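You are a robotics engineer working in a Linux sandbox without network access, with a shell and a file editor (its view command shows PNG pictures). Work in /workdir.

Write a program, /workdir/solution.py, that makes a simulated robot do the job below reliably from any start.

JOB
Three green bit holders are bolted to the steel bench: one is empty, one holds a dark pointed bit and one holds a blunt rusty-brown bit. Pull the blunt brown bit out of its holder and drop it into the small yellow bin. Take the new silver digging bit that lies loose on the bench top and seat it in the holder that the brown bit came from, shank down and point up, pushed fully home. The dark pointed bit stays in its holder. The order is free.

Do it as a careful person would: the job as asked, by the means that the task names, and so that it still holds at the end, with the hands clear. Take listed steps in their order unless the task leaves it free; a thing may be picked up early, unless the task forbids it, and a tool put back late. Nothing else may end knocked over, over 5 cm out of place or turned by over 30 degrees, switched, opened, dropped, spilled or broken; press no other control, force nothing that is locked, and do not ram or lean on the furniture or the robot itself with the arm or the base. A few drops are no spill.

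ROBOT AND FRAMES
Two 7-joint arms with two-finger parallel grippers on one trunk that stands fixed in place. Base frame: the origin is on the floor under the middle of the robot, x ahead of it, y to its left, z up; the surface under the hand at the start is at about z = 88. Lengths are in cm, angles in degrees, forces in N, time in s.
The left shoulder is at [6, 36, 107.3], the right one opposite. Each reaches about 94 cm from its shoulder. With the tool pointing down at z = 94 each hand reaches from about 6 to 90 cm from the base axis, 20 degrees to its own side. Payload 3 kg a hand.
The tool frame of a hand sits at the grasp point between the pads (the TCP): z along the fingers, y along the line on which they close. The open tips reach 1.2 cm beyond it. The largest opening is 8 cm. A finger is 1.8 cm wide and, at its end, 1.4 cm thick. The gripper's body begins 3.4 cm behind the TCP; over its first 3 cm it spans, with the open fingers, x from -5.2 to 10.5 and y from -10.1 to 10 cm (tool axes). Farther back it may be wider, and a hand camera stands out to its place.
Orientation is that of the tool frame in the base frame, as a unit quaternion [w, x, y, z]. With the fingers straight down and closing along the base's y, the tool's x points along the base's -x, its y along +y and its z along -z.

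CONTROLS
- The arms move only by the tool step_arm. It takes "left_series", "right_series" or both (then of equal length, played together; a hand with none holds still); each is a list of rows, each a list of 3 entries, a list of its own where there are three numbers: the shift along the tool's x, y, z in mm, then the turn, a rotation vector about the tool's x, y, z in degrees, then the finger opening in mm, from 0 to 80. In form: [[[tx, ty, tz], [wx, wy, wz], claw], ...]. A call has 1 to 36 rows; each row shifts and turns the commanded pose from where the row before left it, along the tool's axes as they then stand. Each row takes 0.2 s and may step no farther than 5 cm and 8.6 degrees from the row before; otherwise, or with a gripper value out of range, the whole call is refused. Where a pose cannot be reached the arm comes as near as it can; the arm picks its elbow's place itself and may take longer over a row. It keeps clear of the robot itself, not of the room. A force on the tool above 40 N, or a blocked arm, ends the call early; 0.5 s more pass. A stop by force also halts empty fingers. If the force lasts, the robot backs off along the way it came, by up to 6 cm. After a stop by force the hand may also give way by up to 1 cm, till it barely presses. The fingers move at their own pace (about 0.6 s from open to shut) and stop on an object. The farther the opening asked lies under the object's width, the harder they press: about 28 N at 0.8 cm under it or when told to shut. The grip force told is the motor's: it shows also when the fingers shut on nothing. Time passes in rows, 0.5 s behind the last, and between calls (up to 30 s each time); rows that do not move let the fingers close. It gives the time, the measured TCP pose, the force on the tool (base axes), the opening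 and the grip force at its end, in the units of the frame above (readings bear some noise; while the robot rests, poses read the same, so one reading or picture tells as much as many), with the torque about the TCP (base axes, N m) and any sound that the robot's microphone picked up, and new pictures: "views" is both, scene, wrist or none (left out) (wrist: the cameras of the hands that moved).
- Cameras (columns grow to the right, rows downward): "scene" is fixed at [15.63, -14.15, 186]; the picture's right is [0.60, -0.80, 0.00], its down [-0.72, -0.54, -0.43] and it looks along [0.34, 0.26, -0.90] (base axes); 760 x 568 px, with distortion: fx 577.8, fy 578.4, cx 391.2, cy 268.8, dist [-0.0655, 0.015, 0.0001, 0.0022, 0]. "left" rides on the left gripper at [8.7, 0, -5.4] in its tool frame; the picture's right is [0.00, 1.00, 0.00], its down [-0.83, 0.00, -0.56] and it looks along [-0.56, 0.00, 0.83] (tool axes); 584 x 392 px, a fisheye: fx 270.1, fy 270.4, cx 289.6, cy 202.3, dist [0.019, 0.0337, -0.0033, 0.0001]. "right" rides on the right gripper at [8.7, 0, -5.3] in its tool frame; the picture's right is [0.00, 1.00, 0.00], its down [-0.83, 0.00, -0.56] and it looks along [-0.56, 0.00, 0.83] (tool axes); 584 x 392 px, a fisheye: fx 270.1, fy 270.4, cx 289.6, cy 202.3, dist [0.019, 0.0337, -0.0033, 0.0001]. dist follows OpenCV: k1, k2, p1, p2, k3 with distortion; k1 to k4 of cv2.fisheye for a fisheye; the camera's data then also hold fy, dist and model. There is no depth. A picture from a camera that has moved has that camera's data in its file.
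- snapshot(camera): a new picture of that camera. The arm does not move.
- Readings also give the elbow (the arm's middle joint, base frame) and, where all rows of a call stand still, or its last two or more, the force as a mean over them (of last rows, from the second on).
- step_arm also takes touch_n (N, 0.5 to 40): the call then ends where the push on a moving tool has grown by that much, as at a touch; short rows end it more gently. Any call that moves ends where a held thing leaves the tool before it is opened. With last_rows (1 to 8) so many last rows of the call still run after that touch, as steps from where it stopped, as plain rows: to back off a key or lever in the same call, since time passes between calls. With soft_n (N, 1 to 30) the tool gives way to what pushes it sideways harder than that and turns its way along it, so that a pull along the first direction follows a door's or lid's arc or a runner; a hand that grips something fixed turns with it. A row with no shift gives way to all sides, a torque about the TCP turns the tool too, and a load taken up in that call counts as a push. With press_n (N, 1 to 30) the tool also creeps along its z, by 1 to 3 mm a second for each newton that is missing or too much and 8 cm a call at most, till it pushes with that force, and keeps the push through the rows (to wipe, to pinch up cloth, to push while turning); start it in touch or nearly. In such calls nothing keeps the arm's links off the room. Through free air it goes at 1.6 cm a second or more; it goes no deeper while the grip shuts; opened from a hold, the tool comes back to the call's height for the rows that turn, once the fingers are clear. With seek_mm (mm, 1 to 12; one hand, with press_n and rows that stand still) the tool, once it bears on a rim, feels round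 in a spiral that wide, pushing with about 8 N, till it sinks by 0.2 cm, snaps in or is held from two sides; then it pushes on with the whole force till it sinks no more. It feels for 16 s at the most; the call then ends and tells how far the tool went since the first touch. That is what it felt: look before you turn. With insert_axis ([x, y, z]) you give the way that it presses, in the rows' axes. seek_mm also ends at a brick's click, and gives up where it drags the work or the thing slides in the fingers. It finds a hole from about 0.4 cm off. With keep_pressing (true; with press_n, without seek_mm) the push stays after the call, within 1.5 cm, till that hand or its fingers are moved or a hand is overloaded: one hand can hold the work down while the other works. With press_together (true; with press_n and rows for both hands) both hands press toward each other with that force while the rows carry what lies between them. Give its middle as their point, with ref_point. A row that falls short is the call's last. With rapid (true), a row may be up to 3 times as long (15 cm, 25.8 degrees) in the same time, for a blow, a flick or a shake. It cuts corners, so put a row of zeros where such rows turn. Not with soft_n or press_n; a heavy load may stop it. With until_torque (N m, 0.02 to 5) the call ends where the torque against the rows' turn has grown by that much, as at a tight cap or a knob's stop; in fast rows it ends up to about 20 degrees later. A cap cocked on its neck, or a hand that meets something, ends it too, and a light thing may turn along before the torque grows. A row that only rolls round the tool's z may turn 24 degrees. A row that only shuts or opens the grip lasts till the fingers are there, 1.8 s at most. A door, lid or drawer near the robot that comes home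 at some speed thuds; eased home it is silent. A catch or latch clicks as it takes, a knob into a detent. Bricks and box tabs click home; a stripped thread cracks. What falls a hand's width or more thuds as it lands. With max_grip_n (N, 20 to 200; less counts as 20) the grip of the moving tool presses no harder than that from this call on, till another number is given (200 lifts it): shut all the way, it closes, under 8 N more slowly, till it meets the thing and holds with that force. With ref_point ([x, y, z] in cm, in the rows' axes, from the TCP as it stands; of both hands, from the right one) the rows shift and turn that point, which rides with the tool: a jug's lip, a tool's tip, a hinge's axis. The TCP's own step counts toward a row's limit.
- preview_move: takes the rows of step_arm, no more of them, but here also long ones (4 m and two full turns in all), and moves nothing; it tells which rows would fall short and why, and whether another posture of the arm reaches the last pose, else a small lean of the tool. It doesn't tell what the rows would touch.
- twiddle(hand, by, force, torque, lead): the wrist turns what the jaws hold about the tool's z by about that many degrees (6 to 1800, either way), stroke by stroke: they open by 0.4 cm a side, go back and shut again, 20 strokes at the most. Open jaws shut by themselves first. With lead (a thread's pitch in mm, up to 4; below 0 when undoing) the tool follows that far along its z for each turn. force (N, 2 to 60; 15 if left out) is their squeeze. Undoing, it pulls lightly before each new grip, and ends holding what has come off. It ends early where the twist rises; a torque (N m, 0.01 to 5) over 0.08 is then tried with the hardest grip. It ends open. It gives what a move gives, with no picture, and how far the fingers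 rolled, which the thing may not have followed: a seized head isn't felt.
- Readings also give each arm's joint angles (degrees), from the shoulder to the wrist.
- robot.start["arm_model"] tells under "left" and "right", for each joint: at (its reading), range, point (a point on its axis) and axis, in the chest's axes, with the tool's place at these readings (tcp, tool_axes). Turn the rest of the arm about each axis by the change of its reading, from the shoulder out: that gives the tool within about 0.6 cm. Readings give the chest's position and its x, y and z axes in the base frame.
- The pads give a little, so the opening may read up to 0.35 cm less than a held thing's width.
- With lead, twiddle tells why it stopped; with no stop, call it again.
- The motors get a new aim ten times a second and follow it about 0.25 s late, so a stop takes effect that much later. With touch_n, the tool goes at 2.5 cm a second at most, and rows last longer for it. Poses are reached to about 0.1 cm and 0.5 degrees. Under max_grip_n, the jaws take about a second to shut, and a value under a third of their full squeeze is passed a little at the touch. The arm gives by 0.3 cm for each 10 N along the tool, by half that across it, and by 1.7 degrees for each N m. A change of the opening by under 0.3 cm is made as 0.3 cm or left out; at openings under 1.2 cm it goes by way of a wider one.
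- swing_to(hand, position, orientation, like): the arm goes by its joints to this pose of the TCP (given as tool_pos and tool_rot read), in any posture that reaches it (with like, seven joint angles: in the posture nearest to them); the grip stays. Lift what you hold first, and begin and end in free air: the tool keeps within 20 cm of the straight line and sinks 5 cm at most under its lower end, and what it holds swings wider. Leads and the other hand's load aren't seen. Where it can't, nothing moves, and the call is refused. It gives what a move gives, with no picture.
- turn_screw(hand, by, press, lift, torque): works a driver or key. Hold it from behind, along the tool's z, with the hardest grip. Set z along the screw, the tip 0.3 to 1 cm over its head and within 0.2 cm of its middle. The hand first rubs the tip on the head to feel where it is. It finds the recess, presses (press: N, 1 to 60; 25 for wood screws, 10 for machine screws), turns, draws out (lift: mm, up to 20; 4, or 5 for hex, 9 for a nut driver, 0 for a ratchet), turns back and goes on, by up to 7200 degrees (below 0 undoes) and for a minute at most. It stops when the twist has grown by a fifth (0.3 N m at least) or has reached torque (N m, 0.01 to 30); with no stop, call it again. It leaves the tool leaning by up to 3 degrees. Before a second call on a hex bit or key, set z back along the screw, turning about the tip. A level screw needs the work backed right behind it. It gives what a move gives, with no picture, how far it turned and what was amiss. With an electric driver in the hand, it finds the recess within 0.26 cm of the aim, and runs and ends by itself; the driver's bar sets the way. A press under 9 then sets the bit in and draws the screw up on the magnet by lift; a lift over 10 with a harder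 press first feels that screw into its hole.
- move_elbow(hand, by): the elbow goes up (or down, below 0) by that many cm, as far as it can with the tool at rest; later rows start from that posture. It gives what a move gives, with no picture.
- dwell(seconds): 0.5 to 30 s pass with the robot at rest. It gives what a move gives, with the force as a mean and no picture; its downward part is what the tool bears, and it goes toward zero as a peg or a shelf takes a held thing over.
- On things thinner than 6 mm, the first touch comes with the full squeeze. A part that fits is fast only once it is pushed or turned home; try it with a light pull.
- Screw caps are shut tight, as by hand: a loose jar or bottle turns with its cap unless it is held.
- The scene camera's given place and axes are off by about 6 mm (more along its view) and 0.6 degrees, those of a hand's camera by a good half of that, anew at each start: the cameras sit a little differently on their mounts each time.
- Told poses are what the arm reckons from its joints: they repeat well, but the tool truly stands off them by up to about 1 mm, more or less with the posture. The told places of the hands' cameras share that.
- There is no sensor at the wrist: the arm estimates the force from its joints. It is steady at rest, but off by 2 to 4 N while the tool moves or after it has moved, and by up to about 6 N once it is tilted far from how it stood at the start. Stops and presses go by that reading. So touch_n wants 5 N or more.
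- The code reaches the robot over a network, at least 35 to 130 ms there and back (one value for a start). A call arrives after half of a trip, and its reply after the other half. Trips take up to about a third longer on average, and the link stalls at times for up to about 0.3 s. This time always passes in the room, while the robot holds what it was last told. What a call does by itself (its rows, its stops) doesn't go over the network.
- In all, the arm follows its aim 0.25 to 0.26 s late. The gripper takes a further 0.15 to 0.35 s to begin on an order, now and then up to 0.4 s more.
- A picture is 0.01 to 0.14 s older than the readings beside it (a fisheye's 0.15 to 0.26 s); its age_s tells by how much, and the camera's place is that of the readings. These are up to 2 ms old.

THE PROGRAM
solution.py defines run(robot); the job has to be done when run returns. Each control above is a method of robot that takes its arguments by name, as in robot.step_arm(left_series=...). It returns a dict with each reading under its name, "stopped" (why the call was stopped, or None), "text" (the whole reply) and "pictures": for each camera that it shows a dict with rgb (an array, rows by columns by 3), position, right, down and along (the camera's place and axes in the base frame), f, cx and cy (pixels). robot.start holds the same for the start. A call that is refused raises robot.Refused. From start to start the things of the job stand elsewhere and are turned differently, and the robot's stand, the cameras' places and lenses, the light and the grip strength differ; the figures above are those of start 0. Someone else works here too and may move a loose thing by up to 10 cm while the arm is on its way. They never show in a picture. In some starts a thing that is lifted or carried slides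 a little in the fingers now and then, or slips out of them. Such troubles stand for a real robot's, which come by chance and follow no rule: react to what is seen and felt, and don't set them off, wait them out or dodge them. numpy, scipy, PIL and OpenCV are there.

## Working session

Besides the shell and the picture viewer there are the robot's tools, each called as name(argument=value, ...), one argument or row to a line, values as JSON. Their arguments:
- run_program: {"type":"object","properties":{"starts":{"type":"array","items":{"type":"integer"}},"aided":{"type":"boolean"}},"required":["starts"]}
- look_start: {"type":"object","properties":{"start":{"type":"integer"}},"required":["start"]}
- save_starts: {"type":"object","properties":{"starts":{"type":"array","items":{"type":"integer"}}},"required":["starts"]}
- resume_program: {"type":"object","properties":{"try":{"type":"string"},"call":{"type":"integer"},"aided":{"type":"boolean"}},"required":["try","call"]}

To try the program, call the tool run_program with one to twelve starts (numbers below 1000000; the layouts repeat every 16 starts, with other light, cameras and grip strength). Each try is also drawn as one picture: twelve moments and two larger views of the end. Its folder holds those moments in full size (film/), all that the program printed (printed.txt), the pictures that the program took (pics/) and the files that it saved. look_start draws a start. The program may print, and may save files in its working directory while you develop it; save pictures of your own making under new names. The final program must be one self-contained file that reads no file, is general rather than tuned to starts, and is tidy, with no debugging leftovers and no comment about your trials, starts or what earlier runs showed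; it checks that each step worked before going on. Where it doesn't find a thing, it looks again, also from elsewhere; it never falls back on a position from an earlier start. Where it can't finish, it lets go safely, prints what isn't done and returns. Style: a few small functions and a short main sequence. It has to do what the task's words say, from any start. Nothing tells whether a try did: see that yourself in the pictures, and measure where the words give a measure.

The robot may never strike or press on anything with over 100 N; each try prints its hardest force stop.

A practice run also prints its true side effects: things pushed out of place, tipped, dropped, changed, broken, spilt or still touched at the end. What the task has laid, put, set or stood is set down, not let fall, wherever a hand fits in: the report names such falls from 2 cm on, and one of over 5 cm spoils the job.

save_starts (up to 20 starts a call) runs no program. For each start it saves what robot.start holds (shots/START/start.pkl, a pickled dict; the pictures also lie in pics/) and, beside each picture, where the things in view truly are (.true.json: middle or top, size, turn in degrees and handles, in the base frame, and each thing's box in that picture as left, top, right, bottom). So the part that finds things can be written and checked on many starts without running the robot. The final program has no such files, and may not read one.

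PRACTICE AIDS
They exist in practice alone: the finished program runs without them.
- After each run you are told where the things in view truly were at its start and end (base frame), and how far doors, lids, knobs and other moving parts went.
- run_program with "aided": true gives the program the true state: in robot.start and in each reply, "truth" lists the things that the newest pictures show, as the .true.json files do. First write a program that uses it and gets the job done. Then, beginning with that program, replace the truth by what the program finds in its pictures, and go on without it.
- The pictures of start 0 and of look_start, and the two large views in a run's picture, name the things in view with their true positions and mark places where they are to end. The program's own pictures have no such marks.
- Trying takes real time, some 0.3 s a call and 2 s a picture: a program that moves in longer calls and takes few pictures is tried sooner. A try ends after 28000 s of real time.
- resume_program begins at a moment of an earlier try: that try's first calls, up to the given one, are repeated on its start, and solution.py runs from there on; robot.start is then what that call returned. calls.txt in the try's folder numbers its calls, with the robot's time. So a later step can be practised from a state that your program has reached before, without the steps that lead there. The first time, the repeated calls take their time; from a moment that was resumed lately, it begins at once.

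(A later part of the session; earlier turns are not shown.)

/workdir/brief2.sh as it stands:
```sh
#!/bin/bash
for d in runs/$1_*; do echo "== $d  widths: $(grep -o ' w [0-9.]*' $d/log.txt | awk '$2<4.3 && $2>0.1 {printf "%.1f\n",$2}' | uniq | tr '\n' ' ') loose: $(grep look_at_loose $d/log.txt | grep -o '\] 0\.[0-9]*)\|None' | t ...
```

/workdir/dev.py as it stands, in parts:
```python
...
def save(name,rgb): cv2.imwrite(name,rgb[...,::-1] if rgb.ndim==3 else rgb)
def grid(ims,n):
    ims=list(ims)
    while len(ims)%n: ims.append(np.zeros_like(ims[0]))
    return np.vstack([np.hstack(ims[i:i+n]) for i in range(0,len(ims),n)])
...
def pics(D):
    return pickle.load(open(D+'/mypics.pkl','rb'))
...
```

run_program(
  starts=[100,101,102,103,104,105,106,107,108,109,110,111],
)

```text
start 100: the program ran to its end; ended at 165 s after 104 calls; force stops 0; side effects: none; picture: runs/010_start100/film.png
truly, at the start (base frame, cm): first bit holder middle [33.0, 7.0, 90.4], turned 90.0 degrees; blunt digging bit middle [33.0, 7.0, 92.4], turned 90.0 degrees; swarf bin middle [68.0, -2.1, 91.7], turned 165.0 degrees; new digging bit middle [54.0, -13.9, 89.6], turned -180.0 degrees; rivet press crank middle [45.0, -26.9, 110.3], turned to 0.0 degrees (shut 0.0, open 1130.0); third tooth nut middle [52.0, 22.0, 94.0], turned to 45.0 degrees (shut -1080.0, open 60.0); second tooth nut middle [52.0, 10.0, 94.0], turned to 45.0 degrees (shut -1080.0, open 60.0); rivet press ram middle [45.0, -32.0, 98.0], slid to 0.0 (shut 0.0, open 2.6); new spark plug middle [58.0, 40.0, 90.8], turned 90.0 degrees; first tooth nut middle [52.0, -2.0, 94.0], turned to 45.0 degrees (shut -1080.0, open 60.0); joining pin middle [71.0, -20.0, 90.9], slid to 0.0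 (shut 0.0, open 1.0); new oil filter middle [71.0, 47.0, 92.4], turned 90.0 degrees; headed boom pin middle [34.0, -10.0, 95.7], slid to 0.0 (shut 0.0, open 1.2); joining link middle [71.0, -20.0, 89.8], turned 90.0 degrees; hub bearing middle [69.0, -38.0, 93.3], slid to 0.0 (shut 0.0, open 1.5); part-worn digging bit middle [33.0, 15.5, 93.0], turned 90.0 degrees
truly, at the end (base frame, cm): first bit holder middle [33.0, 7.0, 90.4], turned 90.0 degrees; blunt digging bit middle [67.4, -2.8, 91.6], turned 58.0 degrees; swarf bin middle [68.0, -2.1, 91.7], turned 165.0 degrees; new digging bit middle [33.0, 7.0, 93.3], turned 90.0 degrees; arbor press lever middle [44.4, -58.2, 134.4], turned to -0.0 degrees (shut 0.0, open 110.0); rivet press crank middle [45.0, -26.9, 110.3], turned to 0.0 degrees (shut 0.0, open 1130.0); arbor press ram middle [52.0, -64.0, 114.2], slid to -0.0 (shut 0.0, open 7.0)
truly, parts that move: rivet press crank turns from 0 (shut) to 1130 (open) degrees: 0 at the start, 0 to 0 on the way, 0 at the end; third tooth nut turns from -1080 (shut) to 60 (open) degrees: 45 at the start, 45 to 45 on the way, 45 at the end; second tooth nut turns from -1080 (shut) to 60 (open) degrees: 45 at the start, 45 to 45 on the way, 45 at the end; rivet press ram slides from 0 (shut) to 26 (open) mm: 0 at the start, 0 to 0 on the way, 0 at the end; first tooth nut turns from -1080 (shut) to 60 (open) degrees: 45 at the start, 45 to 45 on the way, 45 at the end; joining pin slides from 0 (shut) to 10 (open) mm: 0 at the start, 0 to 0 on the way, 0 at the end; headed boom pin slides from 0 (shut) to 12 (open) mm: 0 at the start, 0 to 0 on the way, 0 at the end; hub bearing slides from 0 (shut) to 15 (open) mm: 0 at the start, 0 to 0 on the way, 0 at the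 end
Done.

start 101: the program ran to its end; ended at 163 s after 104 calls; force stops 0; side effects: none; picture: runs/010_start101/film.png
truly, at the start (base frame, cm): first bit holder middle [33.0, 12.0, 90.4], turned 90.0 degrees; blunt digging bit middle [33.0, 12.0, 92.4], turned 90.0 degrees; swarf bin middle [79.0, 4.7, 91.7], turned -57.0 degrees; new digging bit middle [54.0, -8.9, 89.6], turned -180.0 degrees; rivet press crank middle [45.0, -21.9, 110.3], turned to 0.0 degrees (shut 0.0, open 1130.0); hub bearing middle [69.0, -33.0, 93.3], slid to 0.0 (shut 0.0, open 1.5); joining pin middle [71.0, -15.0, 90.9], slid to 0.0 (shut 0.0, open 1.0); joining link middle [71.0, -15.0, 89.8], turned 90.0 degrees; idler hub middle [69.0, -33.0, 90.2], turned 90.0 degrees; third tooth nut middle [52.0, 27.0, 94.0], turned to 45.0 degrees (shut -1080.0, open 60.0); new spark plug middle [58.0, 45.0, 90.8], turned 90.0 degrees; first tooth nut middle [52.0, 3.0, 94.0], turned to 45.0 degrees (shut -1080.0, open 60.0); arbor press ram middle [52.0, -59.0, 114.2], slid to -0.0 (shut 0.0, open 7.0); second tooth nut middle [52.0, 15.0, 94.0], turned to 45.0 degrees (shut -1080.0, open 60.0); new oil filter middle [71.0, 52.0, 92.4], turned 90.0 degrees; used oil filter middle [55.0, 67.5, 98.9], turned 90.0 degrees
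truly, at the end (base frame, cm): first bit holder middle [33.0, 12.0, 90.4], turned 90.0 degrees; blunt digging bit middle [76.6, 2.1, 89.9], turned -102.0 degrees; swarf bin middle [78.8, 4.9, 91.7], turned -57.0 degrees; new digging bit middle [33.0, 12.0, 93.3], turned 100.0 degrees; arbor press lever middle [44.4, -53.2, 134.4], turned to -0.0 degrees (shut 0.0, open 110.0); rivet press crank middle [45.0, -21.9, 110.3], turned to 0.0 degrees (shut 0.0, open 1130.0); arbor press ram middle [52.0, -59.0, 114.2], slid to -0.0 (shut 0.0, open 7.0); part-worn digging bit middle [33.0, 20.5, 93.0], turned 90.0 degrees
truly, parts that move: rivet press crank turns from 0 (shut) to 1130 (open) degrees: 0 at the start, 0 to 0 on the way, 0 at the end; hub bearing slides from 0 (shut) to 15 (open) mm: 0 at the start, 0 to 0 on the way, 0 at the end; joining pin slides from 0 (shut) to 10 (open) mm: 0 at the start, 0 to 0 on the way, 0 at the end; third tooth nut turns from -1080 (shut) to 60 (open) degrees: 45 at the start, 45 to 45 on the way, 45 at the end; first tooth nut turns from -1080 (shut) to 60 (open) degrees: 45 at the start, 45 to 45 on the way, 45 at the end; arbor press ram slides from 0 (shut) to 70 (open) mm: -0 at the start, -0 to -0 on the way, -0 at the end; second tooth nut turns from -1080 (shut) to 60 (open) degrees: 45 at the start, 45 to 45 on the way, 45 at the end; bench engine starter handle slides from 0 (shut) to 600 (open) mm: -0 at the start, -0 to -0 on the way, -0 at the end
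Done.

start 102: the program ran to its end; ended at 166 s after 107 calls; force stops 0; side effects: none; picture: runs/010_start102/film.png
truly, at the start (base frame, cm): first bit holder middle [38.0, 7.0, 90.4], turned 90.0 degrees; blunt digging bit middle [38.0, 7.0, 92.4], turned 90.0 degrees; swarf bin middle [81.7, 20.1, 91.7], turned 72.0 degrees; new digging bit middle [59.0, -13.9, 89.6], turned -180.0 degrees; rivet press crank middle [50.0, -26.9, 110.3], turned to 0.0 degrees (shut 0.0, open 1130.0); third tooth nut middle [57.0, 22.0, 94.0], turned to 45.0 degrees (shut -1080.0, open 60.0); rivet press ram middle [50.0, -32.0, 98.0], slid to 0.0 (shut 0.0, open 2.6); first tooth nut middle [57.0, -2.0, 94.0], turned to 45.0 degrees (shut -1080.0, open 60.0); part-worn digging bit middle [38.0, 15.5, 93.0], turned 90.0 degrees; new spark plug middle [63.0, 40.0, 90.8], turned 90.0 degrees; headed boom pin middle [39.0, -10.0, 95.7], slid to 0.0 (shut 0.0, open 1.2); second tooth nut middle [57.0, 10.0, 94.0], turned to 45.0 degrees (shut -1080.0, open 60.0); joining pin middle [76.0, -20.0, 90.9], slid to 0.0 (shut 0.0, open 1.0); joining link middle [76.0, -20.0, 89.8], turned 90.0 degrees; hub bearing middle [74.0, -38.0, 93.3], slid to 0.0 (shut 0.0, open 1.5); used oil filter middle [60.0, 62.5, 98.9], turned 90.0 degrees
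truly, at the end (base frame, cm): first bit holder middle [38.0, 7.0, 90.4], turned 90.0 degrees; blunt digging bit middle [82.1, 20.2, 91.6], turned 79.0 degrees; swarf bin middle [81.7, 20.1, 91.7], turned 72.0 degrees; new digging bit middle [38.1, 7.0, 93.3], turned 90.0 degrees; arbor press lever middle [49.4, -58.2, 134.4], turned to -0.0 degrees (shut 0.0, open 110.0); rivet press crank middle [50.0, -26.9, 110.3], turned to 0.0 degrees (shut 0.0, open 1130.0); rivet press ram middle [50.0, -32.0, 98.0], slid to 0.0 (shut 0.0, open 2.6); arbor press ram middle [57.0, -64.0, 114.2], slid to -0.0 (shut 0.0, open 7.0)
truly, parts that move: rivet press crank turns from 0 (shut) to 1130 (open) degrees: 0 at the start, 0 to 0 on the way, 0 at the end; third tooth nut turns from -1080 (shut) to 60 (open) degrees: 45 at the start, 45 to 45 on the way, 45 at the end; rivet press ram slides from 0 (shut) to 26 (open) mm: 0 at the start, 0 to 0 on the way, 0 at the end; first tooth nut turns from -1080 (shut) to 60 (open) degrees: 45 at the start, 45 to 45 on the way, 45 at the end; headed boom pin slides from 0 (shut) to 12 (open) mm: 0 at the start, 0 to 0 on the way, 0 at the end; second tooth nut turns from -1080 (shut) to 60 (open) degrees: 45 at the start, 45 to 45 on the way, 45 at the end; joining pin slides from 0 (shut) to 10 (open) mm: 0 at the start, 0 to 0 on the way, 0 at the end; hub bearing slides from 0 (shut) to 15 (open) mm: 0 at the start, 0 to 0 on the way, 0 at the end
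Done.

start 103: the program ran to its end; ended at 166 s after 104 calls; force stops 0; side effects: none; picture: runs/010_start103/film.png
truly, at the start (base frame, cm): first bit holder middle [38.0, 7.0, 90.4], turned 90.0 degrees; blunt digging bit middle [38.0, 7.0, 92.4], turned 90.0 degrees; swarf bin middle [83.5, 15.9, 91.7], turned -100.0 degrees; new digging bit middle [59.0, -13.9, 89.6], turned -180.0 degrees; rivet press crank middle [50.0, -26.9, 110.3], turned to 0.0 degrees (shut 0.0, open 1130.0); third tooth nut middle [57.0, 22.0, 94.0], turned to 45.0 degrees (shut -1080.0, open 60.0); hub bearing middle [74.0, -38.0, 93.3], slid to 0.0 (shut 0.0, open 1.5); joining pin middle [76.0, -20.0, 90.9], slid to 0.0 (shut 0.0, open 1.0); second tooth nut middle [57.0, 10.0, 94.0], turned to 45.0 degrees (shut -1080.0, open 60.0); joining link middle [76.0, -20.0, 89.8], turned 90.0 degrees; idler hub middle [74.0, -38.0, 90.2], turned 90.0 degrees; new spark plug middle [63.0, 40.0, 90.8], turned 90.0 degrees; arbor press lever middle [49.4, -58.2, 134.4], turned to -0.0 degrees (shut 0.0, open 110.0); first tooth nut middle [57.0, -2.0, 94.0], turned to 45.0 degrees (shut -1080.0, open 60.0); arbor press ram middle [57.0, -64.0, 114.2], slid to -0.0 (shut 0.0, open 7.0); new oil filter middle [76.0, 47.0, 92.4], turned 90.0 degrees
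truly, at the end (base frame, cm): first bit holder middle [38.0, 7.0, 90.4], turned 90.0 degrees; blunt digging bit middle [81.5, 17.0, 89.9], turned 77.0 degrees; swarf bin middle [83.3, 15.9, 91.7], turned -100.0 degrees; new digging bit middle [38.0, 7.0, 93.3], turned 86.0 degrees; arbor press lever middle [49.4, -58.2, 134.4], turned to -0.0 degrees (shut 0.0, open 110.0); rivet press crank middle [50.0, -26.9, 110.3], turned to 0.0 degrees (shut 0.0, open 1130.0); arbor press ram middle [57.0, -64.0, 114.2], slid to -0.0 (shut 0.0, open 7.0)
truly, parts that move: rivet press crank turns from 0 (shut) to 1130 (open) degrees: 0 at the start, 0 to 0 on the way, 0 at the end; third tooth nut turns from -1080 (shut) to 60 (open) degrees: 45 at the start, 45 to 45 on the way, 45 at the end; hub bearing slides from 0 (shut) to 15 (open) mm: 0 at the start, 0 to 0 on the way, 0 at the end; joining pin slides from 0 (shut) to 10 (open) mm: 0 at the start, 0 to 0 on the way, 0 at the end; second tooth nut turns from -1080 (shut) to 60 (open) degrees: 45 at the start, 45 to 45 on the way, 45 at the end; arbor press lever turns from 0 (shut) to 110 (open) degrees: -0 at the start, -0 to -0 on the way, -0 at the end; first tooth nut turns from -1080 (shut) to 60 (open) degrees: 45 at the start, 45 to 45 on the way, 45 at the end; arbor press ram slides from 0 (shut) to 70 (open) mm: -0 at the start, -0 to -0 on the way, -0 at the end
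Done.

start 104: the program ran to its end; ended at 166 s after 104 calls; force stops 0; side effects: none; picture: runs/010_start104/film.png
truly, at the start (base frame, cm): first bit holder middle [33.0, 7.0, 90.4], turned 90.0 degrees; blunt digging bit middle [33.0, 7.0, 92.4], turned 90.0 degrees; swarf bin middle [76.9, 4.3, 91.7], turned 157.0 degrees; new digging bit middle [54.0, -13.9, 89.6], turned -180.0 degrees; rivet press crank middle [45.0, -26.9, 110.3], turned to 0.0 degrees (shut 0.0, open 1130.0); third tooth nut middle [52.0, 22.0, 94.0], turned to 45.0 degrees (shut -1080.0, open 60.0); hub bearing middle [69.0, -38.0, 93.3], slid to 0.0 (shut 0.0, open 1.5); idler hub middle [69.0, -38.0, 90.2], turned 90.0 degrees; joining pin middle [71.0, -20.0, 90.9], slid to 0.0 (shut 0.0, open 1.0); new spark plug middle [58.0, 40.0, 90.8], turned 90.0 degrees; joining link middle [71.0, -20.0, 89.8], turned 90.0 degrees; second tooth nut middle [52.0, 10.0, 94.0], turned to 45.0 degrees (shut -1080.0, open 60.0); new oil filter middle [71.0, 47.0, 92.4], turned 90.0 degrees; arbor press ram middle [52.0, -64.0, 114.2], slid to -0.0 (shut 0.0, open 7.0); arbor press lever middle [44.4, -58.2, 134.4], turned to -0.0 degrees (shut 0.0, open 110.0); first tooth nut middle [52.0, -2.0, 94.0], turned to 45.0 degrees (shut -1080.0, open 60.0)
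truly, at the end (base frame, cm): first bit holder middle [33.0, 7.0, 90.4], turned 90.0 degrees; blunt digging bit middle [77.0, 3.6, 91.6], turned 65.0 degrees; swarf bin middle [76.9, 4.3, 91.7], turned 157.0 degrees; new digging bit middle [33.2, 6.9, 93.3], turned 90.0 degrees; arbor press lever middle [44.4, -58.2, 134.4], turned to -0.0 degrees (shut 0.0, open 110.0); rivet press crank middle [45.0, -26.9, 110.3], turned to 0.0 degrees (shut 0.0, open 1130.0); rivet press ram middle [45.0, -32.0, 98.0], slid to 0.0 (shut 0.0, open 2.6); arbor press ram middle [52.0, -64.0, 114.2], slid to -0.0 (shut 0.0, open 7.0)
truly, parts that move: rivet press crank turns from 0 (shut) to 1130 (open) degrees: 0 at the start, 0 to 0 on the way, 0 at the end; third tooth nut turns from -1080 (shut) to 60 (open) degrees: 45 at the start, 45 to 45 on the way, 45 at the end; hub bearing slides from 0 (shut) to 15 (open) mm: 0 at the start, 0 to 0 on the way, 0 at the end; joining pin slides from 0 (shut) to 10 (open) mm: 0 at the start, 0 to 0 on the way, 0 at the end; second tooth nut turns from -1080 (shut) to 60 (open) degrees: 45 at the start, 45 to 45 on the way, 45 at the end; arbor press ram slides from 0 (shut) to 70 (open) mm: -0 at the start, -0 to -0 on the way, -0 at the end; arbor press lever turns from 0 (shut) to 110 (open) degrees: -0 at the start, -0 to -0 on the way, -0 at the end; first tooth nut turns from -1080 (shut) to 60 (open) degrees: 45 at the start, 45 to 45 on the way, 45 at the end
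Done.

start 105: the program ran to its end; ended at 179 s after 105 calls; force stops 0; side effects: none; picture: runs/010_start105/film.png
truly, at the start (base frame, cm): first bit holder middle [33.0, 7.0, 90.4], turned 90.0 degrees; blunt digging bit middle [33.0, 7.0, 92.4], turned 90.0 degrees; swarf bin middle [69.2, 11.6, 91.7], turned 116.0 degrees; new digging bit middle [54.0, -13.9, 89.6], turned -180.0 degrees; rivet press crank middle [45.0, -26.9, 110.3], turned to 0.0 degrees (shut 0.0, open 1130.0); third tooth nut middle [52.0, 22.0, 94.0], turned to 45.0 degrees (shut -1080.0, open 60.0); headed boom pin middle [34.0, -10.0, 95.7], slid to 0.0 (shut 0.0, open 1.2); rivet press ram middle [45.0, -32.0, 98.0], slid to 0.0 (shut 0.0, open 2.6); first tooth nut middle [52.0, -2.0, 94.0], turned to 45.0 degrees (shut -1080.0, open 60.0); second tooth nut middle [52.0, 10.0, 94.0], turned to 45.0 degrees (shut -1080.0, open 60.0); new spark plug middle [58.0, 40.0, 90.8], turned 90.0 degrees; new oil filter middle [71.0, 47.0, 92.4], turned 90.0 degrees; joining pin middle [71.0, -20.0, 90.9], slid to 0.0 (shut 0.0, open 1.0); joining link middle [71.0, -20.0, 89.8], turned 90.0 degrees; part-worn digging bit middle [33.0, 15.5, 93.0], turned 90.0 degrees; used oil filter middle [55.0, 62.5, 98.9], turned 90.0 degrees
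truly, at the end (base frame, cm): first bit holder middle [33.0, 7.0, 90.4], turned 90.0 degrees; blunt digging bit middle [68.5, 11.6, 91.6], turned 68.0 degrees; swarf bin middle [69.2, 11.6, 91.7], turned 116.0 degrees; new digging bit middle [33.1, 7.0, 93.3], turned 90.0 degrees; arbor press lever middle [44.4, -58.2, 134.4], turned to -0.0 degrees (shut 0.0, open 110.0); rivet press crank middle [45.0, -26.9, 110.3], turned to 0.0 degrees (shut 0.0, open 1130.0); rivet press ram middle [45.0, -32.0, 98.0], slid to 0.0 (shut 0.0, open 2.6); arbor press ram middle [52.0, -64.0, 114.2], slid to -0.0 (shut 0.0, open 7.0)
truly, parts that move: rivet press crank turns from 0 (shut) to 1130 (open) degrees: 0 at the start, 0 to 0 on the way, 0 at the end; third tooth nut turns from -1080 (shut) to 60 (open) degrees: 45 at the start, 45 to 45 on the way, 45 at the end; headed boom pin slides from 0 (shut) to 12 (open) mm: 0 at the start, 0 to 0 on the way, 0 at the end; rivet press ram slides from 0 (shut) to 26 (open) mm: 0 at the start, 0 to 0 on the way, 0 at the end; first tooth nut turns from -1080 (shut) to 60 (open) degrees: 45 at the start, 45 to 45 on the way, 45 at the end; second tooth nut turns from -1080 (shut) to 60 (open) degrees: 45 at the start, 45 to 45 on the way, 45 at the end; joining pin slides from 0 (shut) to 10 (open) mm: 0 at the start, 0 to 0 on the way, 0 at the end; arbor press lever turns from 0 (shut) to 110 (open) degrees: -0 at the start, -0 to -0 on the way, -0 at the end
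Done.

start 106: the program ran to its end; ended at 162 s after 104 calls; force stops 0; side effects: none; picture: runs/010_start106/film.png
truly, at the start (base frame, cm): first bit holder middle [33.0, 2.0, 90.4], turned 90.0 degrees; blunt digging bit middle [33.0, 2.0, 92.4], turned 90.0 degrees; swarf bin middle [76.5, 3.7, 91.7], turned 15.0 degrees; new digging bit middle [54.0, -18.9, 89.6], turned -180.0 degrees; rivet press crank middle [45.0, -31.9, 110.3], turned to 0.0 degrees (shut 0.0, open 1130.0); rivet press ram middle [45.0, -37.0, 98.0], slid to 0.0 (shut 0.0, open 2.6); third tooth nut middle [52.0, 17.0, 94.0], turned to 45.0 degrees (shut -1080.0, open 60.0); first tooth nut middle [52.0, -7.0, 94.0], turned to 45.0 degrees (shut -1080.0, open 60.0); headed boom pin middle [34.0, -15.0, 95.7], slid to 0.0 (shut 0.0, open 1.2); second tooth nut middle [52.0, 5.0, 94.0], turned to 45.0 degrees (shut -1080.0, open 60.0); joining pin middle [71.0, -25.0, 90.9], slid to 0.0 (shut 0.0, open 1.0); new spark plug middle [58.0, 35.0, 90.8], turned 90.0 degrees; joining link middle [71.0, -25.0, 89.8], turned 90.0 degrees; part-worn digging bit middle [33.0, 10.5, 93.0], turned 90.0 degrees; hub bearing middle [69.0, -43.0, 93.3], slid to 0.0 (shut 0.0, open 1.5); new oil filter middle [71.0, 42.0, 92.4], turned 90.0 degrees
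truly, at the end (base frame, cm): first bit holder middle [33.0, 2.0, 90.4], turned 90.0 degrees; blunt digging bit middle [76.9, 3.8, 91.6], turned 66.0 degrees; swarf bin middle [76.5, 3.7, 91.7], turned 15.0 degrees; new digging bit middle [33.0, 2.0, 93.3], turned 91.0 degrees; rivet press crank middle [45.0, -31.9, 110.3], turned to 0.0 degrees (shut 0.0, open 1130.0); arbor press lever middle [44.4, -63.2, 134.4], turned to -0.0 degrees (shut 0.0, open 110.0); rivet press ram middle [45.0, -37.0, 98.0], slid to 0.0 (shut 0.0, open 2.6); headed boom pin middle [34.0, -15.0, 95.7], slid to 0.0 (shut 0.0, open 1.2)
truly, parts that move: rivet press crank turns from 0 (shut) to 1130 (open) degrees: 0 at the start, 0 to 0 on the way, 0 at the end; rivet press ram slides from 0 (shut) to 26 (open) mm: 0 at the start, 0 to 0 on the way, 0 at the end; third tooth nut turns from -1080 (shut) to 60 (open) degrees: 45 at the start, 45 to 45 on the way, 45 at the end; first tooth nut turns from -1080 (shut) to 60 (open) degrees: 45 at the start, 45 to 45 on the way, 45 at the end; headed boom pin slides from 0 (shut) to 12 (open) mm: 0 at the start, 0 to 0 on the way, 0 at the end; second tooth nut turns from -1080 (shut) to 60 (open) degrees: 45 at the start, 45 to 45 on the way, 45 at the end; joining pin slides from 0 (shut) to 10 (open) mm: 0 at the start, 0 to 0 on the way, 0 at the end; hub bearing slides from 0 (shut) to 15 (open) mm: 0 at the start, 0 to 0 on the way, 0 at the end
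Done.

start 107: the program ran to its end; ended at 175 s after 111 calls; force stops 0; side effects: none; picture: runs/010_start107/film.png
truly, at the start (base frame, cm): first bit holder middle [33.0, 12.0, 90.4], turned 90.0 degrees; blunt digging bit middle [33.0, 12.0, 92.4], turned 90.0 degrees; swarf bin middle [69.6, 18.0, 91.7], turned 76.0 degrees; new digging bit middle [54.0, -8.9, 89.6], turned -180.0 degrees; rivet press crank middle [45.0, -21.9, 110.3], turned to 0.0 degrees (shut 0.0, open 1130.0); first tooth nut middle [52.0, 3.0, 94.0], turned to 45.0 degrees (shut -1080.0, open 60.0); rivet press ram middle [45.0, -27.0, 98.0], slid to 0.0 (shut 0.0, open 2.6); joining pin middle [71.0, -15.0, 90.9], slid to 0.0 (shut 0.0, open 1.0); headed boom pin middle [34.0, -5.0, 95.7], slid to 0.0 (shut 0.0, open 1.2); joining link middle [71.0, -15.0, 89.8], turned 90.0 degrees; third tooth nut middle [52.0, 27.0, 94.0], turned to 45.0 degrees (shut -1080.0, open 60.0); second tooth nut middle [52.0, 15.0, 94.0], turned to 45.0 degrees (shut -1080.0, open 60.0); new spark plug middle [58.0, 45.0, 90.8], turned 90.0 degrees; used oil filter middle [55.0, 67.5, 98.9], turned 90.0 degrees; hub bearing middle [69.0, -33.0, 93.3], slid to 0.0 (shut 0.0, open 1.5); new oil filter middle [71.0, 52.0, 92.4], turned 90.0 degrees
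truly, at the end (base frame, cm): first bit holder middle [33.0, 12.0, 90.4], turned 90.0 degrees; blunt digging bit middle [69.2, 18.2, 91.6], turned 73.0 degrees; swarf bin middle [69.6, 18.0, 91.7], turned 76.0 degrees; new digging bit middle [33.0, 12.0, 93.3], turned 99.0 degrees; arbor press lever middle [44.4, -53.2, 134.4], turned to -0.0 degrees (shut 0.0, open 110.0); rivet press crank middle [45.0, -21.9, 110.3], turned to 0.0 degrees (shut 0.0, open 1130.0); arbor press ram middle [52.0, -59.0, 114.2], slid to -0.0 (shut 0.0, open 7.0); rivet press ram middle [45.0, -27.0, 98.0], slid to 0.0 (shut 0.0, open 2.6); part-worn digging bit middle [33.0, 20.5, 93.0], turned 90.0 degrees
truly, parts that move: rivet press crank turns from 0 (shut) to 1130 (open) degrees: 0 at the start, 0 to 0 on the way, 0 at the end; first tooth nut turns from -1080 (shut) to 60 (open) degrees: 45 at the start, 45 to 45 on the way, 45 at the end; rivet press ram slides from 0 (shut) to 26 (open) mm: 0 at the start, 0 to 0 on the way, 0 at the end; joining pin slides from 0 (shut) to 10 (open) mm: 0 at the start, 0 to 0 on the way, 0 at the end; headed boom pin slides from 0 (shut) to 12 (open) mm: 0 at the start, 0 to 0 on the way, 0 at the end; third tooth nut turns from -1080 (shut) to 60 (open) degrees: 45 at the start, 45 to 45 on the way, 45 at the end; second tooth nut turns from -1080 (shut) to 60 (open) degrees: 45 at the start, 45 to 45 on the way, 45 at the end; hub bearing slides from 0 (shut) to 15 (open) mm: 0 at the start, 0 to 0 on the way, 0 at the end
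Done.

start 108: the program ran to its end; ended at 446 s after 273 calls; force stops 0; side effects: none; picture: runs/010_start108/film.png
truly, at the start (base frame, cm): first bit holder middle [38.0, 7.0, 90.4], turned 90.0 degrees; blunt digging bit middle [38.0, 7.0, 92.4], turned 90.0 degrees; swarf bin middle [80.2, 5.8, 91.7], turned -68.0 degrees; new digging bit middle [59.0, -13.9, 89.6], turned -180.0 degrees; rivet press crank middle [50.0, -26.9, 110.3], turned to 0.0 degrees (shut 0.0, open 1130.0); rivet press ram middle [50.0, -32.0, 98.0], slid to 0.0 (shut 0.0, open 2.6); third tooth nut middle [57.0, 22.0, 94.0], turned to 45.0 degrees (shut -1080.0, open 60.0); new spark plug middle [63.0, 40.0, 90.8], turned 90.0 degrees; first tooth nut middle [57.0, -2.0, 94.0], turned to 45.0 degrees (shut -1080.0, open 60.0); headed boom pin middle [39.0, -10.0, 95.7], slid to 0.0 (shut 0.0, open 1.2); used oil filter middle [60.0, 62.5, 98.9], turned 90.0 degrees; new oil filter middle [76.0, 47.0, 92.4], turned 90.0 degrees; joining pin middle [76.0, -20.0, 90.9], slid to 0.0 (shut 0.0, open 1.0); arbor press lever middle [49.4, -58.2, 134.4], turned to -0.0 degrees (shut 0.0, open 110.0); second tooth nut middle [57.0, 10.0, 94.0], turned to 45.0 degrees (shut -1080.0, open 60.0); joining link middle [76.0, -20.0, 89.8], turned 90.0 degrees
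truly, at the end (base frame, cm): first bit holder middle [38.0, 7.0, 90.4], turned 90.0 degrees; blunt digging bit middle [77.4, 4.0, 89.9], turned -97.0 degrees; swarf bin middle [80.1, 6.0, 91.7], turned -68.0 degrees; new digging bit middle [37.5, 7.2, 93.8], turned -119.0 degrees; arbor press lever middle [49.4, -58.2, 134.4], turned to -0.0 degrees (shut 0.0, open 110.0); rivet press crank middle [50.0, -26.9, 110.3], turned to 0.0 degrees (shut 0.0, open 1130.0); rivet press ram middle [50.0, -32.0, 98.0], slid to 0.0 (shut 0.0, open 2.6); arbor press ram middle [57.0, -64.0, 114.2], slid to -0.0 (shut 0.0, open 7.0)
truly, parts that move: rivet press crank turns from 0 (shut) to 1130 (open) degrees: 0 at the start, 0 to 0 on the way, 0 at the end; rivet press ram slides from 0 (shut) to 26 (open) mm: 0 at the start, 0 to 0 on the way, 0 at the end; third tooth nut turns from -1080 (shut) to 60 (open) degrees: 45 at the start, 45 to 45 on the way, 45 at the end; first tooth nut turns from -1080 (shut) to 60 (open) degrees: 45 at the start, 45 to 45 on the way, 45 at the end; headed boom pin slides from 0 (shut) to 12 (open) mm: 0 at the start, 0 to 0 on the way, 0 at the end; joining pin slides from 0 (shut) to 10 (open) mm: 0 at the start, 0 to 0 on the way, 0 at the end; arbor press lever turns from 0 (shut) to 110 (open) degrees: -0 at the start, -0 to -0 on the way, -0 at the end; second tooth nut turns from -1080 (shut) to 60 (open) degrees: 45 at the start, 45 to 45 on the way, 45 at the end
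Trying again: the silver bit is not seen in the holder.
Trying again: the silver bit is not seen in the holder.
Trying again: the silver bit is no longer where it was seen.
Trying again: a place is out of reach.
Trying again: the silver bit is no longer where it was seen.
Stopped: a place is out of reach. Not done: standing the silver bit in the holder, pushing the silver bit home.

start 109: the program ran to its end; ended at 160 s after 107 calls; force stops 0; side effects: none; picture: runs/010_start109/film.png
truly, at the start (base frame, cm): first bit holder middle [38.0, 7.0, 90.4], turned 90.0 degrees; blunt digging bit middle [38.0, 7.0, 92.4], turned 90.0 degrees; swarf bin middle [69.5, 6.8, 91.7], turned 179.0 degrees; new digging bit middle [59.0, -13.9, 89.6], turned -180.0 degrees; rivet press crank middle [50.0, -26.9, 110.3], turned to 0.0 degrees (shut 0.0, open 1130.0); rivet press ram middle [50.0, -32.0, 98.0], slid to 0.0 (shut 0.0, open 2.6); first tooth nut middle [57.0, -2.0, 94.0], turned to 45.0 degrees (shut -1080.0, open 60.0); headed boom pin middle [39.0, -10.0, 95.7], slid to 0.0 (shut 0.0, open 1.2); third tooth nut middle [57.0, 22.0, 94.0], turned to 45.0 degrees (shut -1080.0, open 60.0); second tooth nut middle [57.0, 10.0, 94.0], turned to 45.0 degrees (shut -1080.0, open 60.0); joining pin middle [76.0, -20.0, 90.9], slid to 0.0 (shut 0.0, open 1.0); joining link middle [76.0, -20.0, 89.8], turned 90.0 degrees; part-worn digging bit middle [38.0, 15.5, 93.0], turned 90.0 degrees; new spark plug middle [63.0, 40.0, 90.8], turned 90.0 degrees; hub bearing middle [74.0, -38.0, 93.3], slid to 0.0 (shut 0.0, open 1.5); idler hub middle [74.0, -38.0, 90.2], turned 90.0 degrees
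truly, at the end (base frame, cm): first bit holder middle [38.0, 7.0, 90.4], turned 90.0 degrees; blunt digging bit middle [69.1, 5.9, 91.6], turned 65.0 degrees; swarf bin middle [69.5, 6.8, 91.7], turned 179.0 degrees; new digging bit middle [38.2, 6.9, 93.3], turned 91.0 degrees; arbor press lever middle [49.4, -58.2, 134.4], turned to -0.0 degrees (shut 0.0, open 110.0); rivet press crank middle [50.0, -26.9, 110.3], turned to 0.0 degrees (shut 0.0, open 1130.0); rivet press ram middle [50.0, -32.0, 98.0], slid to 0.0 (shut 0.0, open 2.6); arbor press ram middle [57.0, -64.0, 114.2], slid to -0.0 (shut 0.0, open 7.0)
truly, parts that move: rivet press crank turns from 0 (shut) to 1130 (open) degrees: 0 at the start, 0 to 0 on the way, 0 at the end; rivet press ram slides from 0 (shut) to 26 (open) mm: 0 at the start, 0 to 0 on the way, 0 at the end; first tooth nut turns from -1080 (shut) to 60 (open) degrees: 45 at the start, 45 to 45 on the way, 45 at the end; headed boom pin slides from 0 (shut) to 12 (open) mm: 0 at the start, 0 to 0 on the way, 0 at the end; third tooth nut turns from -1080 (shut) to 60 (open) degrees: 45 at the start, 45 to 45 on the way, 45 at the end; second tooth nut turns from -1080 (shut) to 60 (open) degrees: 45 at the start, 45 to 45 on the way, 45 at the end; joining pin slides from 0 (shut) to 10 (open) mm: 0 at the start, 0 to 0 on the way, 0 at the end; hub bearing slides from 0 (shut) to 15 (open) mm: 0 at the start, 0 to 0 on the way, 0 at the end
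Done.

start 110: the program ran to its end; ended at 170 s after 104 calls; force stops 0; side effects: none; picture: runs/010_start110/film.png
truly, at the start (base frame, cm): first bit holder middle [43.0, 7.0, 90.4], turned 90.0 degrees; blunt digging bit middle [43.0, 7.0, 92.4], turned 90.0 degrees; swarf bin middle [87.2, -5.8, 91.7], turned -71.0 degrees; new digging bit middle [64.0, -13.9, 89.6], turned -180.0 degrees; rivet press crank middle [55.0, -26.9, 110.3], turned to 0.0 degrees (shut 0.0, open 1130.0); rivet press ram middle [55.0, -32.0, 98.0], slid to 0.0 (shut 0.0, open 2.6); headed boom pin middle [44.0, -10.0, 95.7], slid to 0.0 (shut 0.0, open 1.2); first tooth nut middle [62.0, -2.0, 94.0], turned to 45.0 degrees (shut -1080.0, open 60.0); third tooth nut middle [62.0, 22.0, 94.0], turned to 45.0 degrees (shut -1080.0, open 60.0); second tooth nut middle [62.0, 10.0, 94.0], turned to 45.0 degrees (shut -1080.0, open 60.0); joining pin middle [81.0, -20.0, 90.9], slid to 0.0 (shut 0.0, open 1.0); joining link middle [81.0, -20.0, 89.8], turned 90.0 degrees; hub bearing middle [79.0, -38.0, 93.3], slid to 0.0 (shut 0.0, open 1.5); part-worn digging bit middle [43.0, 15.5, 93.0], turned 90.0 degrees; idler hub middle [79.0, -38.0, 90.2], turned 90.0 degrees; arbor press ram middle [62.0, -64.0, 114.2], slid to -0.0 (shut 0.0, open 7.0)
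truly, at the end (base frame, cm): first bit holder middle [43.0, 7.0, 90.4], turned 90.0 degrees; blunt digging bit middle [87.6, -5.6, 90.0], turned 62.0 degrees; swarf bin middle [87.2, -5.8, 91.7], turned -71.0 degrees; new digging bit middle [42.9, 7.0, 93.3], turned 97.0 degrees; arbor press lever middle [54.4, -58.2, 134.4], turned to -0.0 degrees (shut 0.0, open 110.0); rivet press crank middle [55.0, -26.9, 110.3], turned to 0.0 degrees (shut 0.0, open 1130.0)
truly, parts that move: rivet press crank turns from 0 (shut) to 1130 (open) degrees: 0 at the start, 0 to 0 on the way, 0 at the end; rivet press ram slides from 0 (shut) to 26 (open) mm: 0 at the start, 0 to 0 on the way, 0 at the end; headed boom pin slides from 0 (shut) to 12 (open) mm: 0 at the start, 0 to 0 on the way, 0 at the end; first tooth nut turns from -1080 (shut) to 60 (open) degrees: 45 at the start, 45 to 45 on the way, 45 at the end; third tooth nut turns from -1080 (shut) to 60 (open) degrees: 45 at the start, 45 to 45 on the way, 45 at the end; second tooth nut turns from -1080 (shut) to 60 (open) degrees: 45 at the start, 45 to 45 on the way, 45 at the end; joining pin slides from 0 (shut) to 10 (open) mm: 0 at the start, 0 to 0 on the way, 0 at the end; hub bearing slides from 0 (shut) to 15 (open) mm: 0 at the start, 0 to 0 on the way, 0 at the end
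Done.

start 111: the program ran to its end; ended at 166 s after 107 calls; force stops 0; side effects: none; picture: runs/010_start111/film.png
truly, at the start (base frame, cm): first bit holder middle [33.0, 12.0, 90.4], turned 90.0 degrees; blunt digging bit middle [33.0, 12.0, 92.4], turned 90.0 degrees; swarf bin middle [73.1, 13.8, 91.7], turned -105.0 degrees; new digging bit middle [54.0, -8.9, 89.6], turned -180.0 degrees; rivet press crank middle [45.0, -21.9, 110.3], turned to 0.0 degrees (shut 0.0, open 1130.0); third tooth nut middle [52.0, 27.0, 94.0], turned to 45.0 degrees (shut -1080.0, open 60.0); rivet press ram middle [45.0, -27.0, 98.0], slid to 0.0 (shut 0.0, open 2.6); second tooth nut middle [52.0, 15.0, 94.0], turned to 45.0 degrees (shut -1080.0, open 60.0); first tooth nut middle [52.0, 3.0, 94.0], turned to 45.0 degrees (shut -1080.0, open 60.0); headed boom pin middle [34.0, -5.0, 95.7], slid to 0.0 (shut 0.0, open 1.2); part-worn digging bit middle [33.0, 20.5, 93.0], turned 90.0 degrees; joining pin middle [71.0, -15.0, 90.9], slid to 0.0 (shut 0.0, open 1.0); joining link middle [71.0, -15.0, 89.8], turned 90.0 degrees; hub bearing middle [69.0, -33.0, 93.3], slid to 0.0 (shut 0.0, open 1.5); new spark plug middle [58.0, 45.0, 90.8], turned 90.0 degrees; idler hub middle [69.0, -33.0, 90.2], turned 90.0 degrees
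truly, at the end (base frame, cm): first bit holder middle [33.0, 12.0, 90.4], turned 90.0 degrees; blunt digging bit middle [74.6, 13.5, 91.6], turned 72.0 degrees; swarf bin middle [73.1, 13.8, 91.7], turned -105.0 degrees; new digging bit middle [33.0, 12.0, 93.3], turned 99.0 degrees; arbor press lever middle [44.4, -53.2, 134.4], turned to -0.0 degrees (shut 0.0, open 110.0); rivet press crank middle [45.0, -21.9, 110.3], turned to 0.0 degrees (shut 0.0, open 1130.0); arbor press ram middle [52.0, -59.0, 114.2], slid to -0.0 (shut 0.0, open 7.0)
truly, parts that move: rivet press crank turns from 0 (shut) to 1130 (open) degrees: 0 at the start, 0 to 0 on the way, 0 at the end; third tooth nut turns from -1080 (shut) to 60 (open) degrees: 45 at the start, 45 to 45 on the way, 45 at the end; rivet press ram slides from 0 (shut) to 26 (open) mm: 0 at the start, 0 to 0 on the way, 0 at the end; second tooth nut turns from -1080 (shut) to 60 (open) degrees: 45 at the start, 45 to 45 on the way, 45 at the end; first tooth nut turns from -1080 (shut) to 60 (open) degrees: 45 at the start, 45 to 45 on the way, 45 at the end; headed boom pin slides from 0 (shut) to 12 (open) mm: 0 at the start, 0 to 0 on the way, 0 at the end; joining pin slides from 0 (shut) to 10 (open) mm: 0 at the start, 0 to 0 on the way, 0 at the end; hub bearing slides from 0 (shut) to 15 (open) mm: 0 at the start, 0 to 0 on the way, 0 at the end
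Done.
```

```bash
cd /workdir && ./brief2.sh 010
```

```text
== runs/010_start100  widths: 3.2 3.5  loose: ] 0.27)  hand: Bit([-0.08  0.02  0.13] [ 1.   -0.01 -0.01] 0.45) end: Bit([32.96  6.98 93.09] [-0.01 -0.01  1.  ] 0.52)
== runs/010_start101  widths: 3.2 3.5  loose: ] 0.25)  hand: Bit([0.   0.07 0.12] [ 1.   -0.01 -0.01] 0.44) end: Bit([33.03 12.01 93.14] [ 0.   -0.01  1.  ] 0.51)
== runs/010_start102  widths: 3.2 3.5  loose: ] 0.25)  hand: Bit([ 0.06  0.01 -0.04] [ 1.   -0.04  0.03] 0.45) end: Bit([38.05  7.   93.21] [ 0.02 -0.02  1.  ] 0.50)
== runs/010_start103  widths: 3.2 3.5  loose: ] 0.24)  hand: Bit([-0.03  0.01  0.24] [ 1.   -0.02 -0.  ] 0.43) end: Bit([37.9   7.   93.09] [-0.01 -0.    1.  ] 0.51)
== runs/010_start104  widths: 3.2 3.5  loose: ] 0.25)  hand: Bit([ 0.02 -0.01  0.08] [ 1.   -0.03 -0.  ] 0.44) end: Bit([33.14  6.93 93.13] [0. 0. 1.] 0.50)
== runs/010_start105  widths: 3.2 3.5  loose: ] 0.25)  hand: Bit([-0.09 -0.01  0.1 ] [ 1.    0.01 -0.04] 0.48) end: Bit([33.07  6.98 93.26] [ 0.02 -0.01  1.  ] 0.47)
== runs/010_start106  widths: 3.2 3.5  loose: ] 0.26)  hand: Bit([-0.01 -0.03  0.14] [ 1.   -0.03 -0.  ] 0.42) end: Bit([32.91  2.02 93.15] [-0.01 -0.    1.  ] 0.49)
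== runs/010_start107  widths: 3.2 3.5  loose: ] 0.25)  hand: Bit([0.08 0.08 0.14] [ 1.   -0.01 -0.01] 0.43) end: Bit([33.01 11.95 93.14] [-0. -0.  1.] 0.47)
== runs/010_start108  widths: 3.2 3.5 3.6  loose: ] 0.24) ] 0.24) ] 0.17) None ] 0.17) None  hand: Bit([-1.34 -0.19  1.34] [ 0.9   0.18 -0.4 ] 0.33) end: None
281.8 pick_up SETBACK the silver bit is no longer where it was seen
334.0 pick_up SETBACK a place is out of reach
386.1 pick_up SETBACK the silver bit is no longer where it was seen
438.8 pick_up SETBACK a place is out of reach
== runs/010_start109  widths: 3.2 3.5  loose: ] 0.27)  hand: Bit([ 0.07 -0.06  0.05] [ 1.   -0.01 -0.01] 0.44) end: Bit([38.18  6.84 93.24] [0.01 0.   1.  ] 0.51)
== runs/010_start110  widths: 3.2 3.5  loose: ] 0.23)  hand: Bit([-0.09  0.03  0.39] [ 1.   -0.02  0.01] 0.41) end: Bit([42.91  7.06 93.16] [-0.01  0.    1.  ] 0.52)
== runs/010_start111  widths: 3.2 3.5  loose: ] 0.23)  hand: Bit([-0.01  0.06  0.19] [ 1.   -0.03 -0.01] 0.43) end: Bit([33.02 12.   93.11] [-0.01 -0.01  1.  ] 0.52)
```

```bash
cd /workdir && cp main.py main_v1.py; D=runs/010_start108; grep -n "" $D/log.txt | sed -n '/pick_up Bit/,/fit_standing/p' | cut -c1-170 | sed 's/q \[[^]]*\]//' ; python3 -c "
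from dev import *
P=pics('$D'); save('v/a.png',grid([cv2.resize(P[i]['rgb'],(438,294),interpolation=cv2.INTER_AREA) for i in range(14,34)],4))"
```

```text
71:108.7 pick_up Bit([0.01 0.   0.17] [ 0.94 -0.   -0.34] 0.25)
72:110.0   step l 4 {} [58.95, -14.02, 104.99] F [0.5, 0.5, -2.8] w 3.53  
73:113.4   step l 14 {} [37.81, 6.99, 104.95] F [1.7, -2.4, -7.3] w 3.53  
74:114.6   step l 2 {} [37.81, 6.94, 100.88] F [0.1, -2.5, -6.9] w 3.53  
75:115.7   pic 14 left
76:115.7 look_in_hand Bit([-1.79 -0.49  1.36] [ 0.94  0.01 -0.35] 0.36)
77:116.9   step l 1 {} [37.38, 6.56, 100.43] F [0.0, -1.9, -6.6] w 3.53  
78:118.0   pic 15 left
79:118.0 look_in_hand Bit([-2.12 -0.55  1.56] [ 0.94  0.02 -0.35] 0.36)
80:119.3   step l 1 {} [37.22, 6.45, 99.96] F [0.5, -2.3, -6.3] w 3.53  
81:121.7   step l 9 {'touch_n': 8} [37.29, 6.54, 97.48] F [0.6, -2.3, -5.8] w 3.53  
82:122.8   pic 16 left
83:122.8 look_in_hand Bit([-1.99 -0.5   1.5 ] [ 0.94  0.01 -0.35] 0.37)
84:124.4   step l 2 {} [37.29, 6.53, 97.49] F [0.5, -2.4, -4.4] w 5.52  
85:124.4 insert None
86:125.6   step l 3 {} [37.24, 6.57, 105.05] F [-0.2, -2.7, -7.7] w 5.52  
87:128.0   step l 9 {} [38.75, 6.95, 103.33] F [2.1, -0.3, 0.2] w 5.52  
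88:129.0   pic 17 left
89:132.1   step l 12 {} [37.98, 7.78, 103.46] F [0.8, 0.1, 0.3] w 5.52  
90:133.2   pic 18 left
91:133.2 fit_standing None
130:202.8 pick_up Bit([ 0.02 -0.    2.55] [ 0.92  0.   -0.39] 0.24)
131:204.2   step l 4 {} [44.35, 1.35, 105.06] F [0.1, -0.1, -3.3] w 3.56  
132:208.0   step l 16 {} [35.59, 6.96, 104.96] F [-0.5, -1.5, -8.4] w 3.56  
133:208.8   step l 1 {} [35.66, 7.03, 101.77] F [-0.3, -1.6, -6.8] w 3.56  
134:209.9   pic 29 left
135:209.9 look_in_hand Bit([-1.59 -0.22  1.46] [ 0.9   0.15 -0.41] 0.33)
136:211.3   step l 2 {} [37.29, 7.04, 100.32] F [-2.0, -2.5, -5.1] w 3.56  
137:212.4   pic 30 left
138:212.4 look_in_hand Bit([-1.3  -0.14  1.28] [ 0.89  0.15 -0.43] 0.33)
139:214.1   step l 2 {} [37.42, 7.11, 99.13] F [-0.9, -2.9, -4.9] w 3.56  
140:216.5   step l 9 {'touch_n': 8} [37.41, 7.06, 96.7] F [0.0, -0.1, -5.2] w 3.56  
141:217.6   pic 31 left
142:217.6 look_in_hand Bit([-1.34 -0.19  1.34] [ 0.9   0.18 -0.4 ] 0.33)
143:219.4   step l 2 {} [37.41, 7.05, 96.7] F [0.0, -0.5, -3.9] w 5.54  
144:219.4 insert None
145:220.6   step l 3 {} [37.35, 7.08, 105.01] F [-0.1, -1.7, -6.0] w 5.54  
146:222.9   step l 9 {} [38.77, 6.99, 103.37] F [0.7, -0.6, 0.2] w 5.54  
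147:224.0   pic 32 left
148:227.1   step l 12 {} [38.0, 7.86, 103.36] F [0.2, 0.3, 0.7] w 5.54  
149:228.2   pic 33 left
150:228.2 fit_standing None
```

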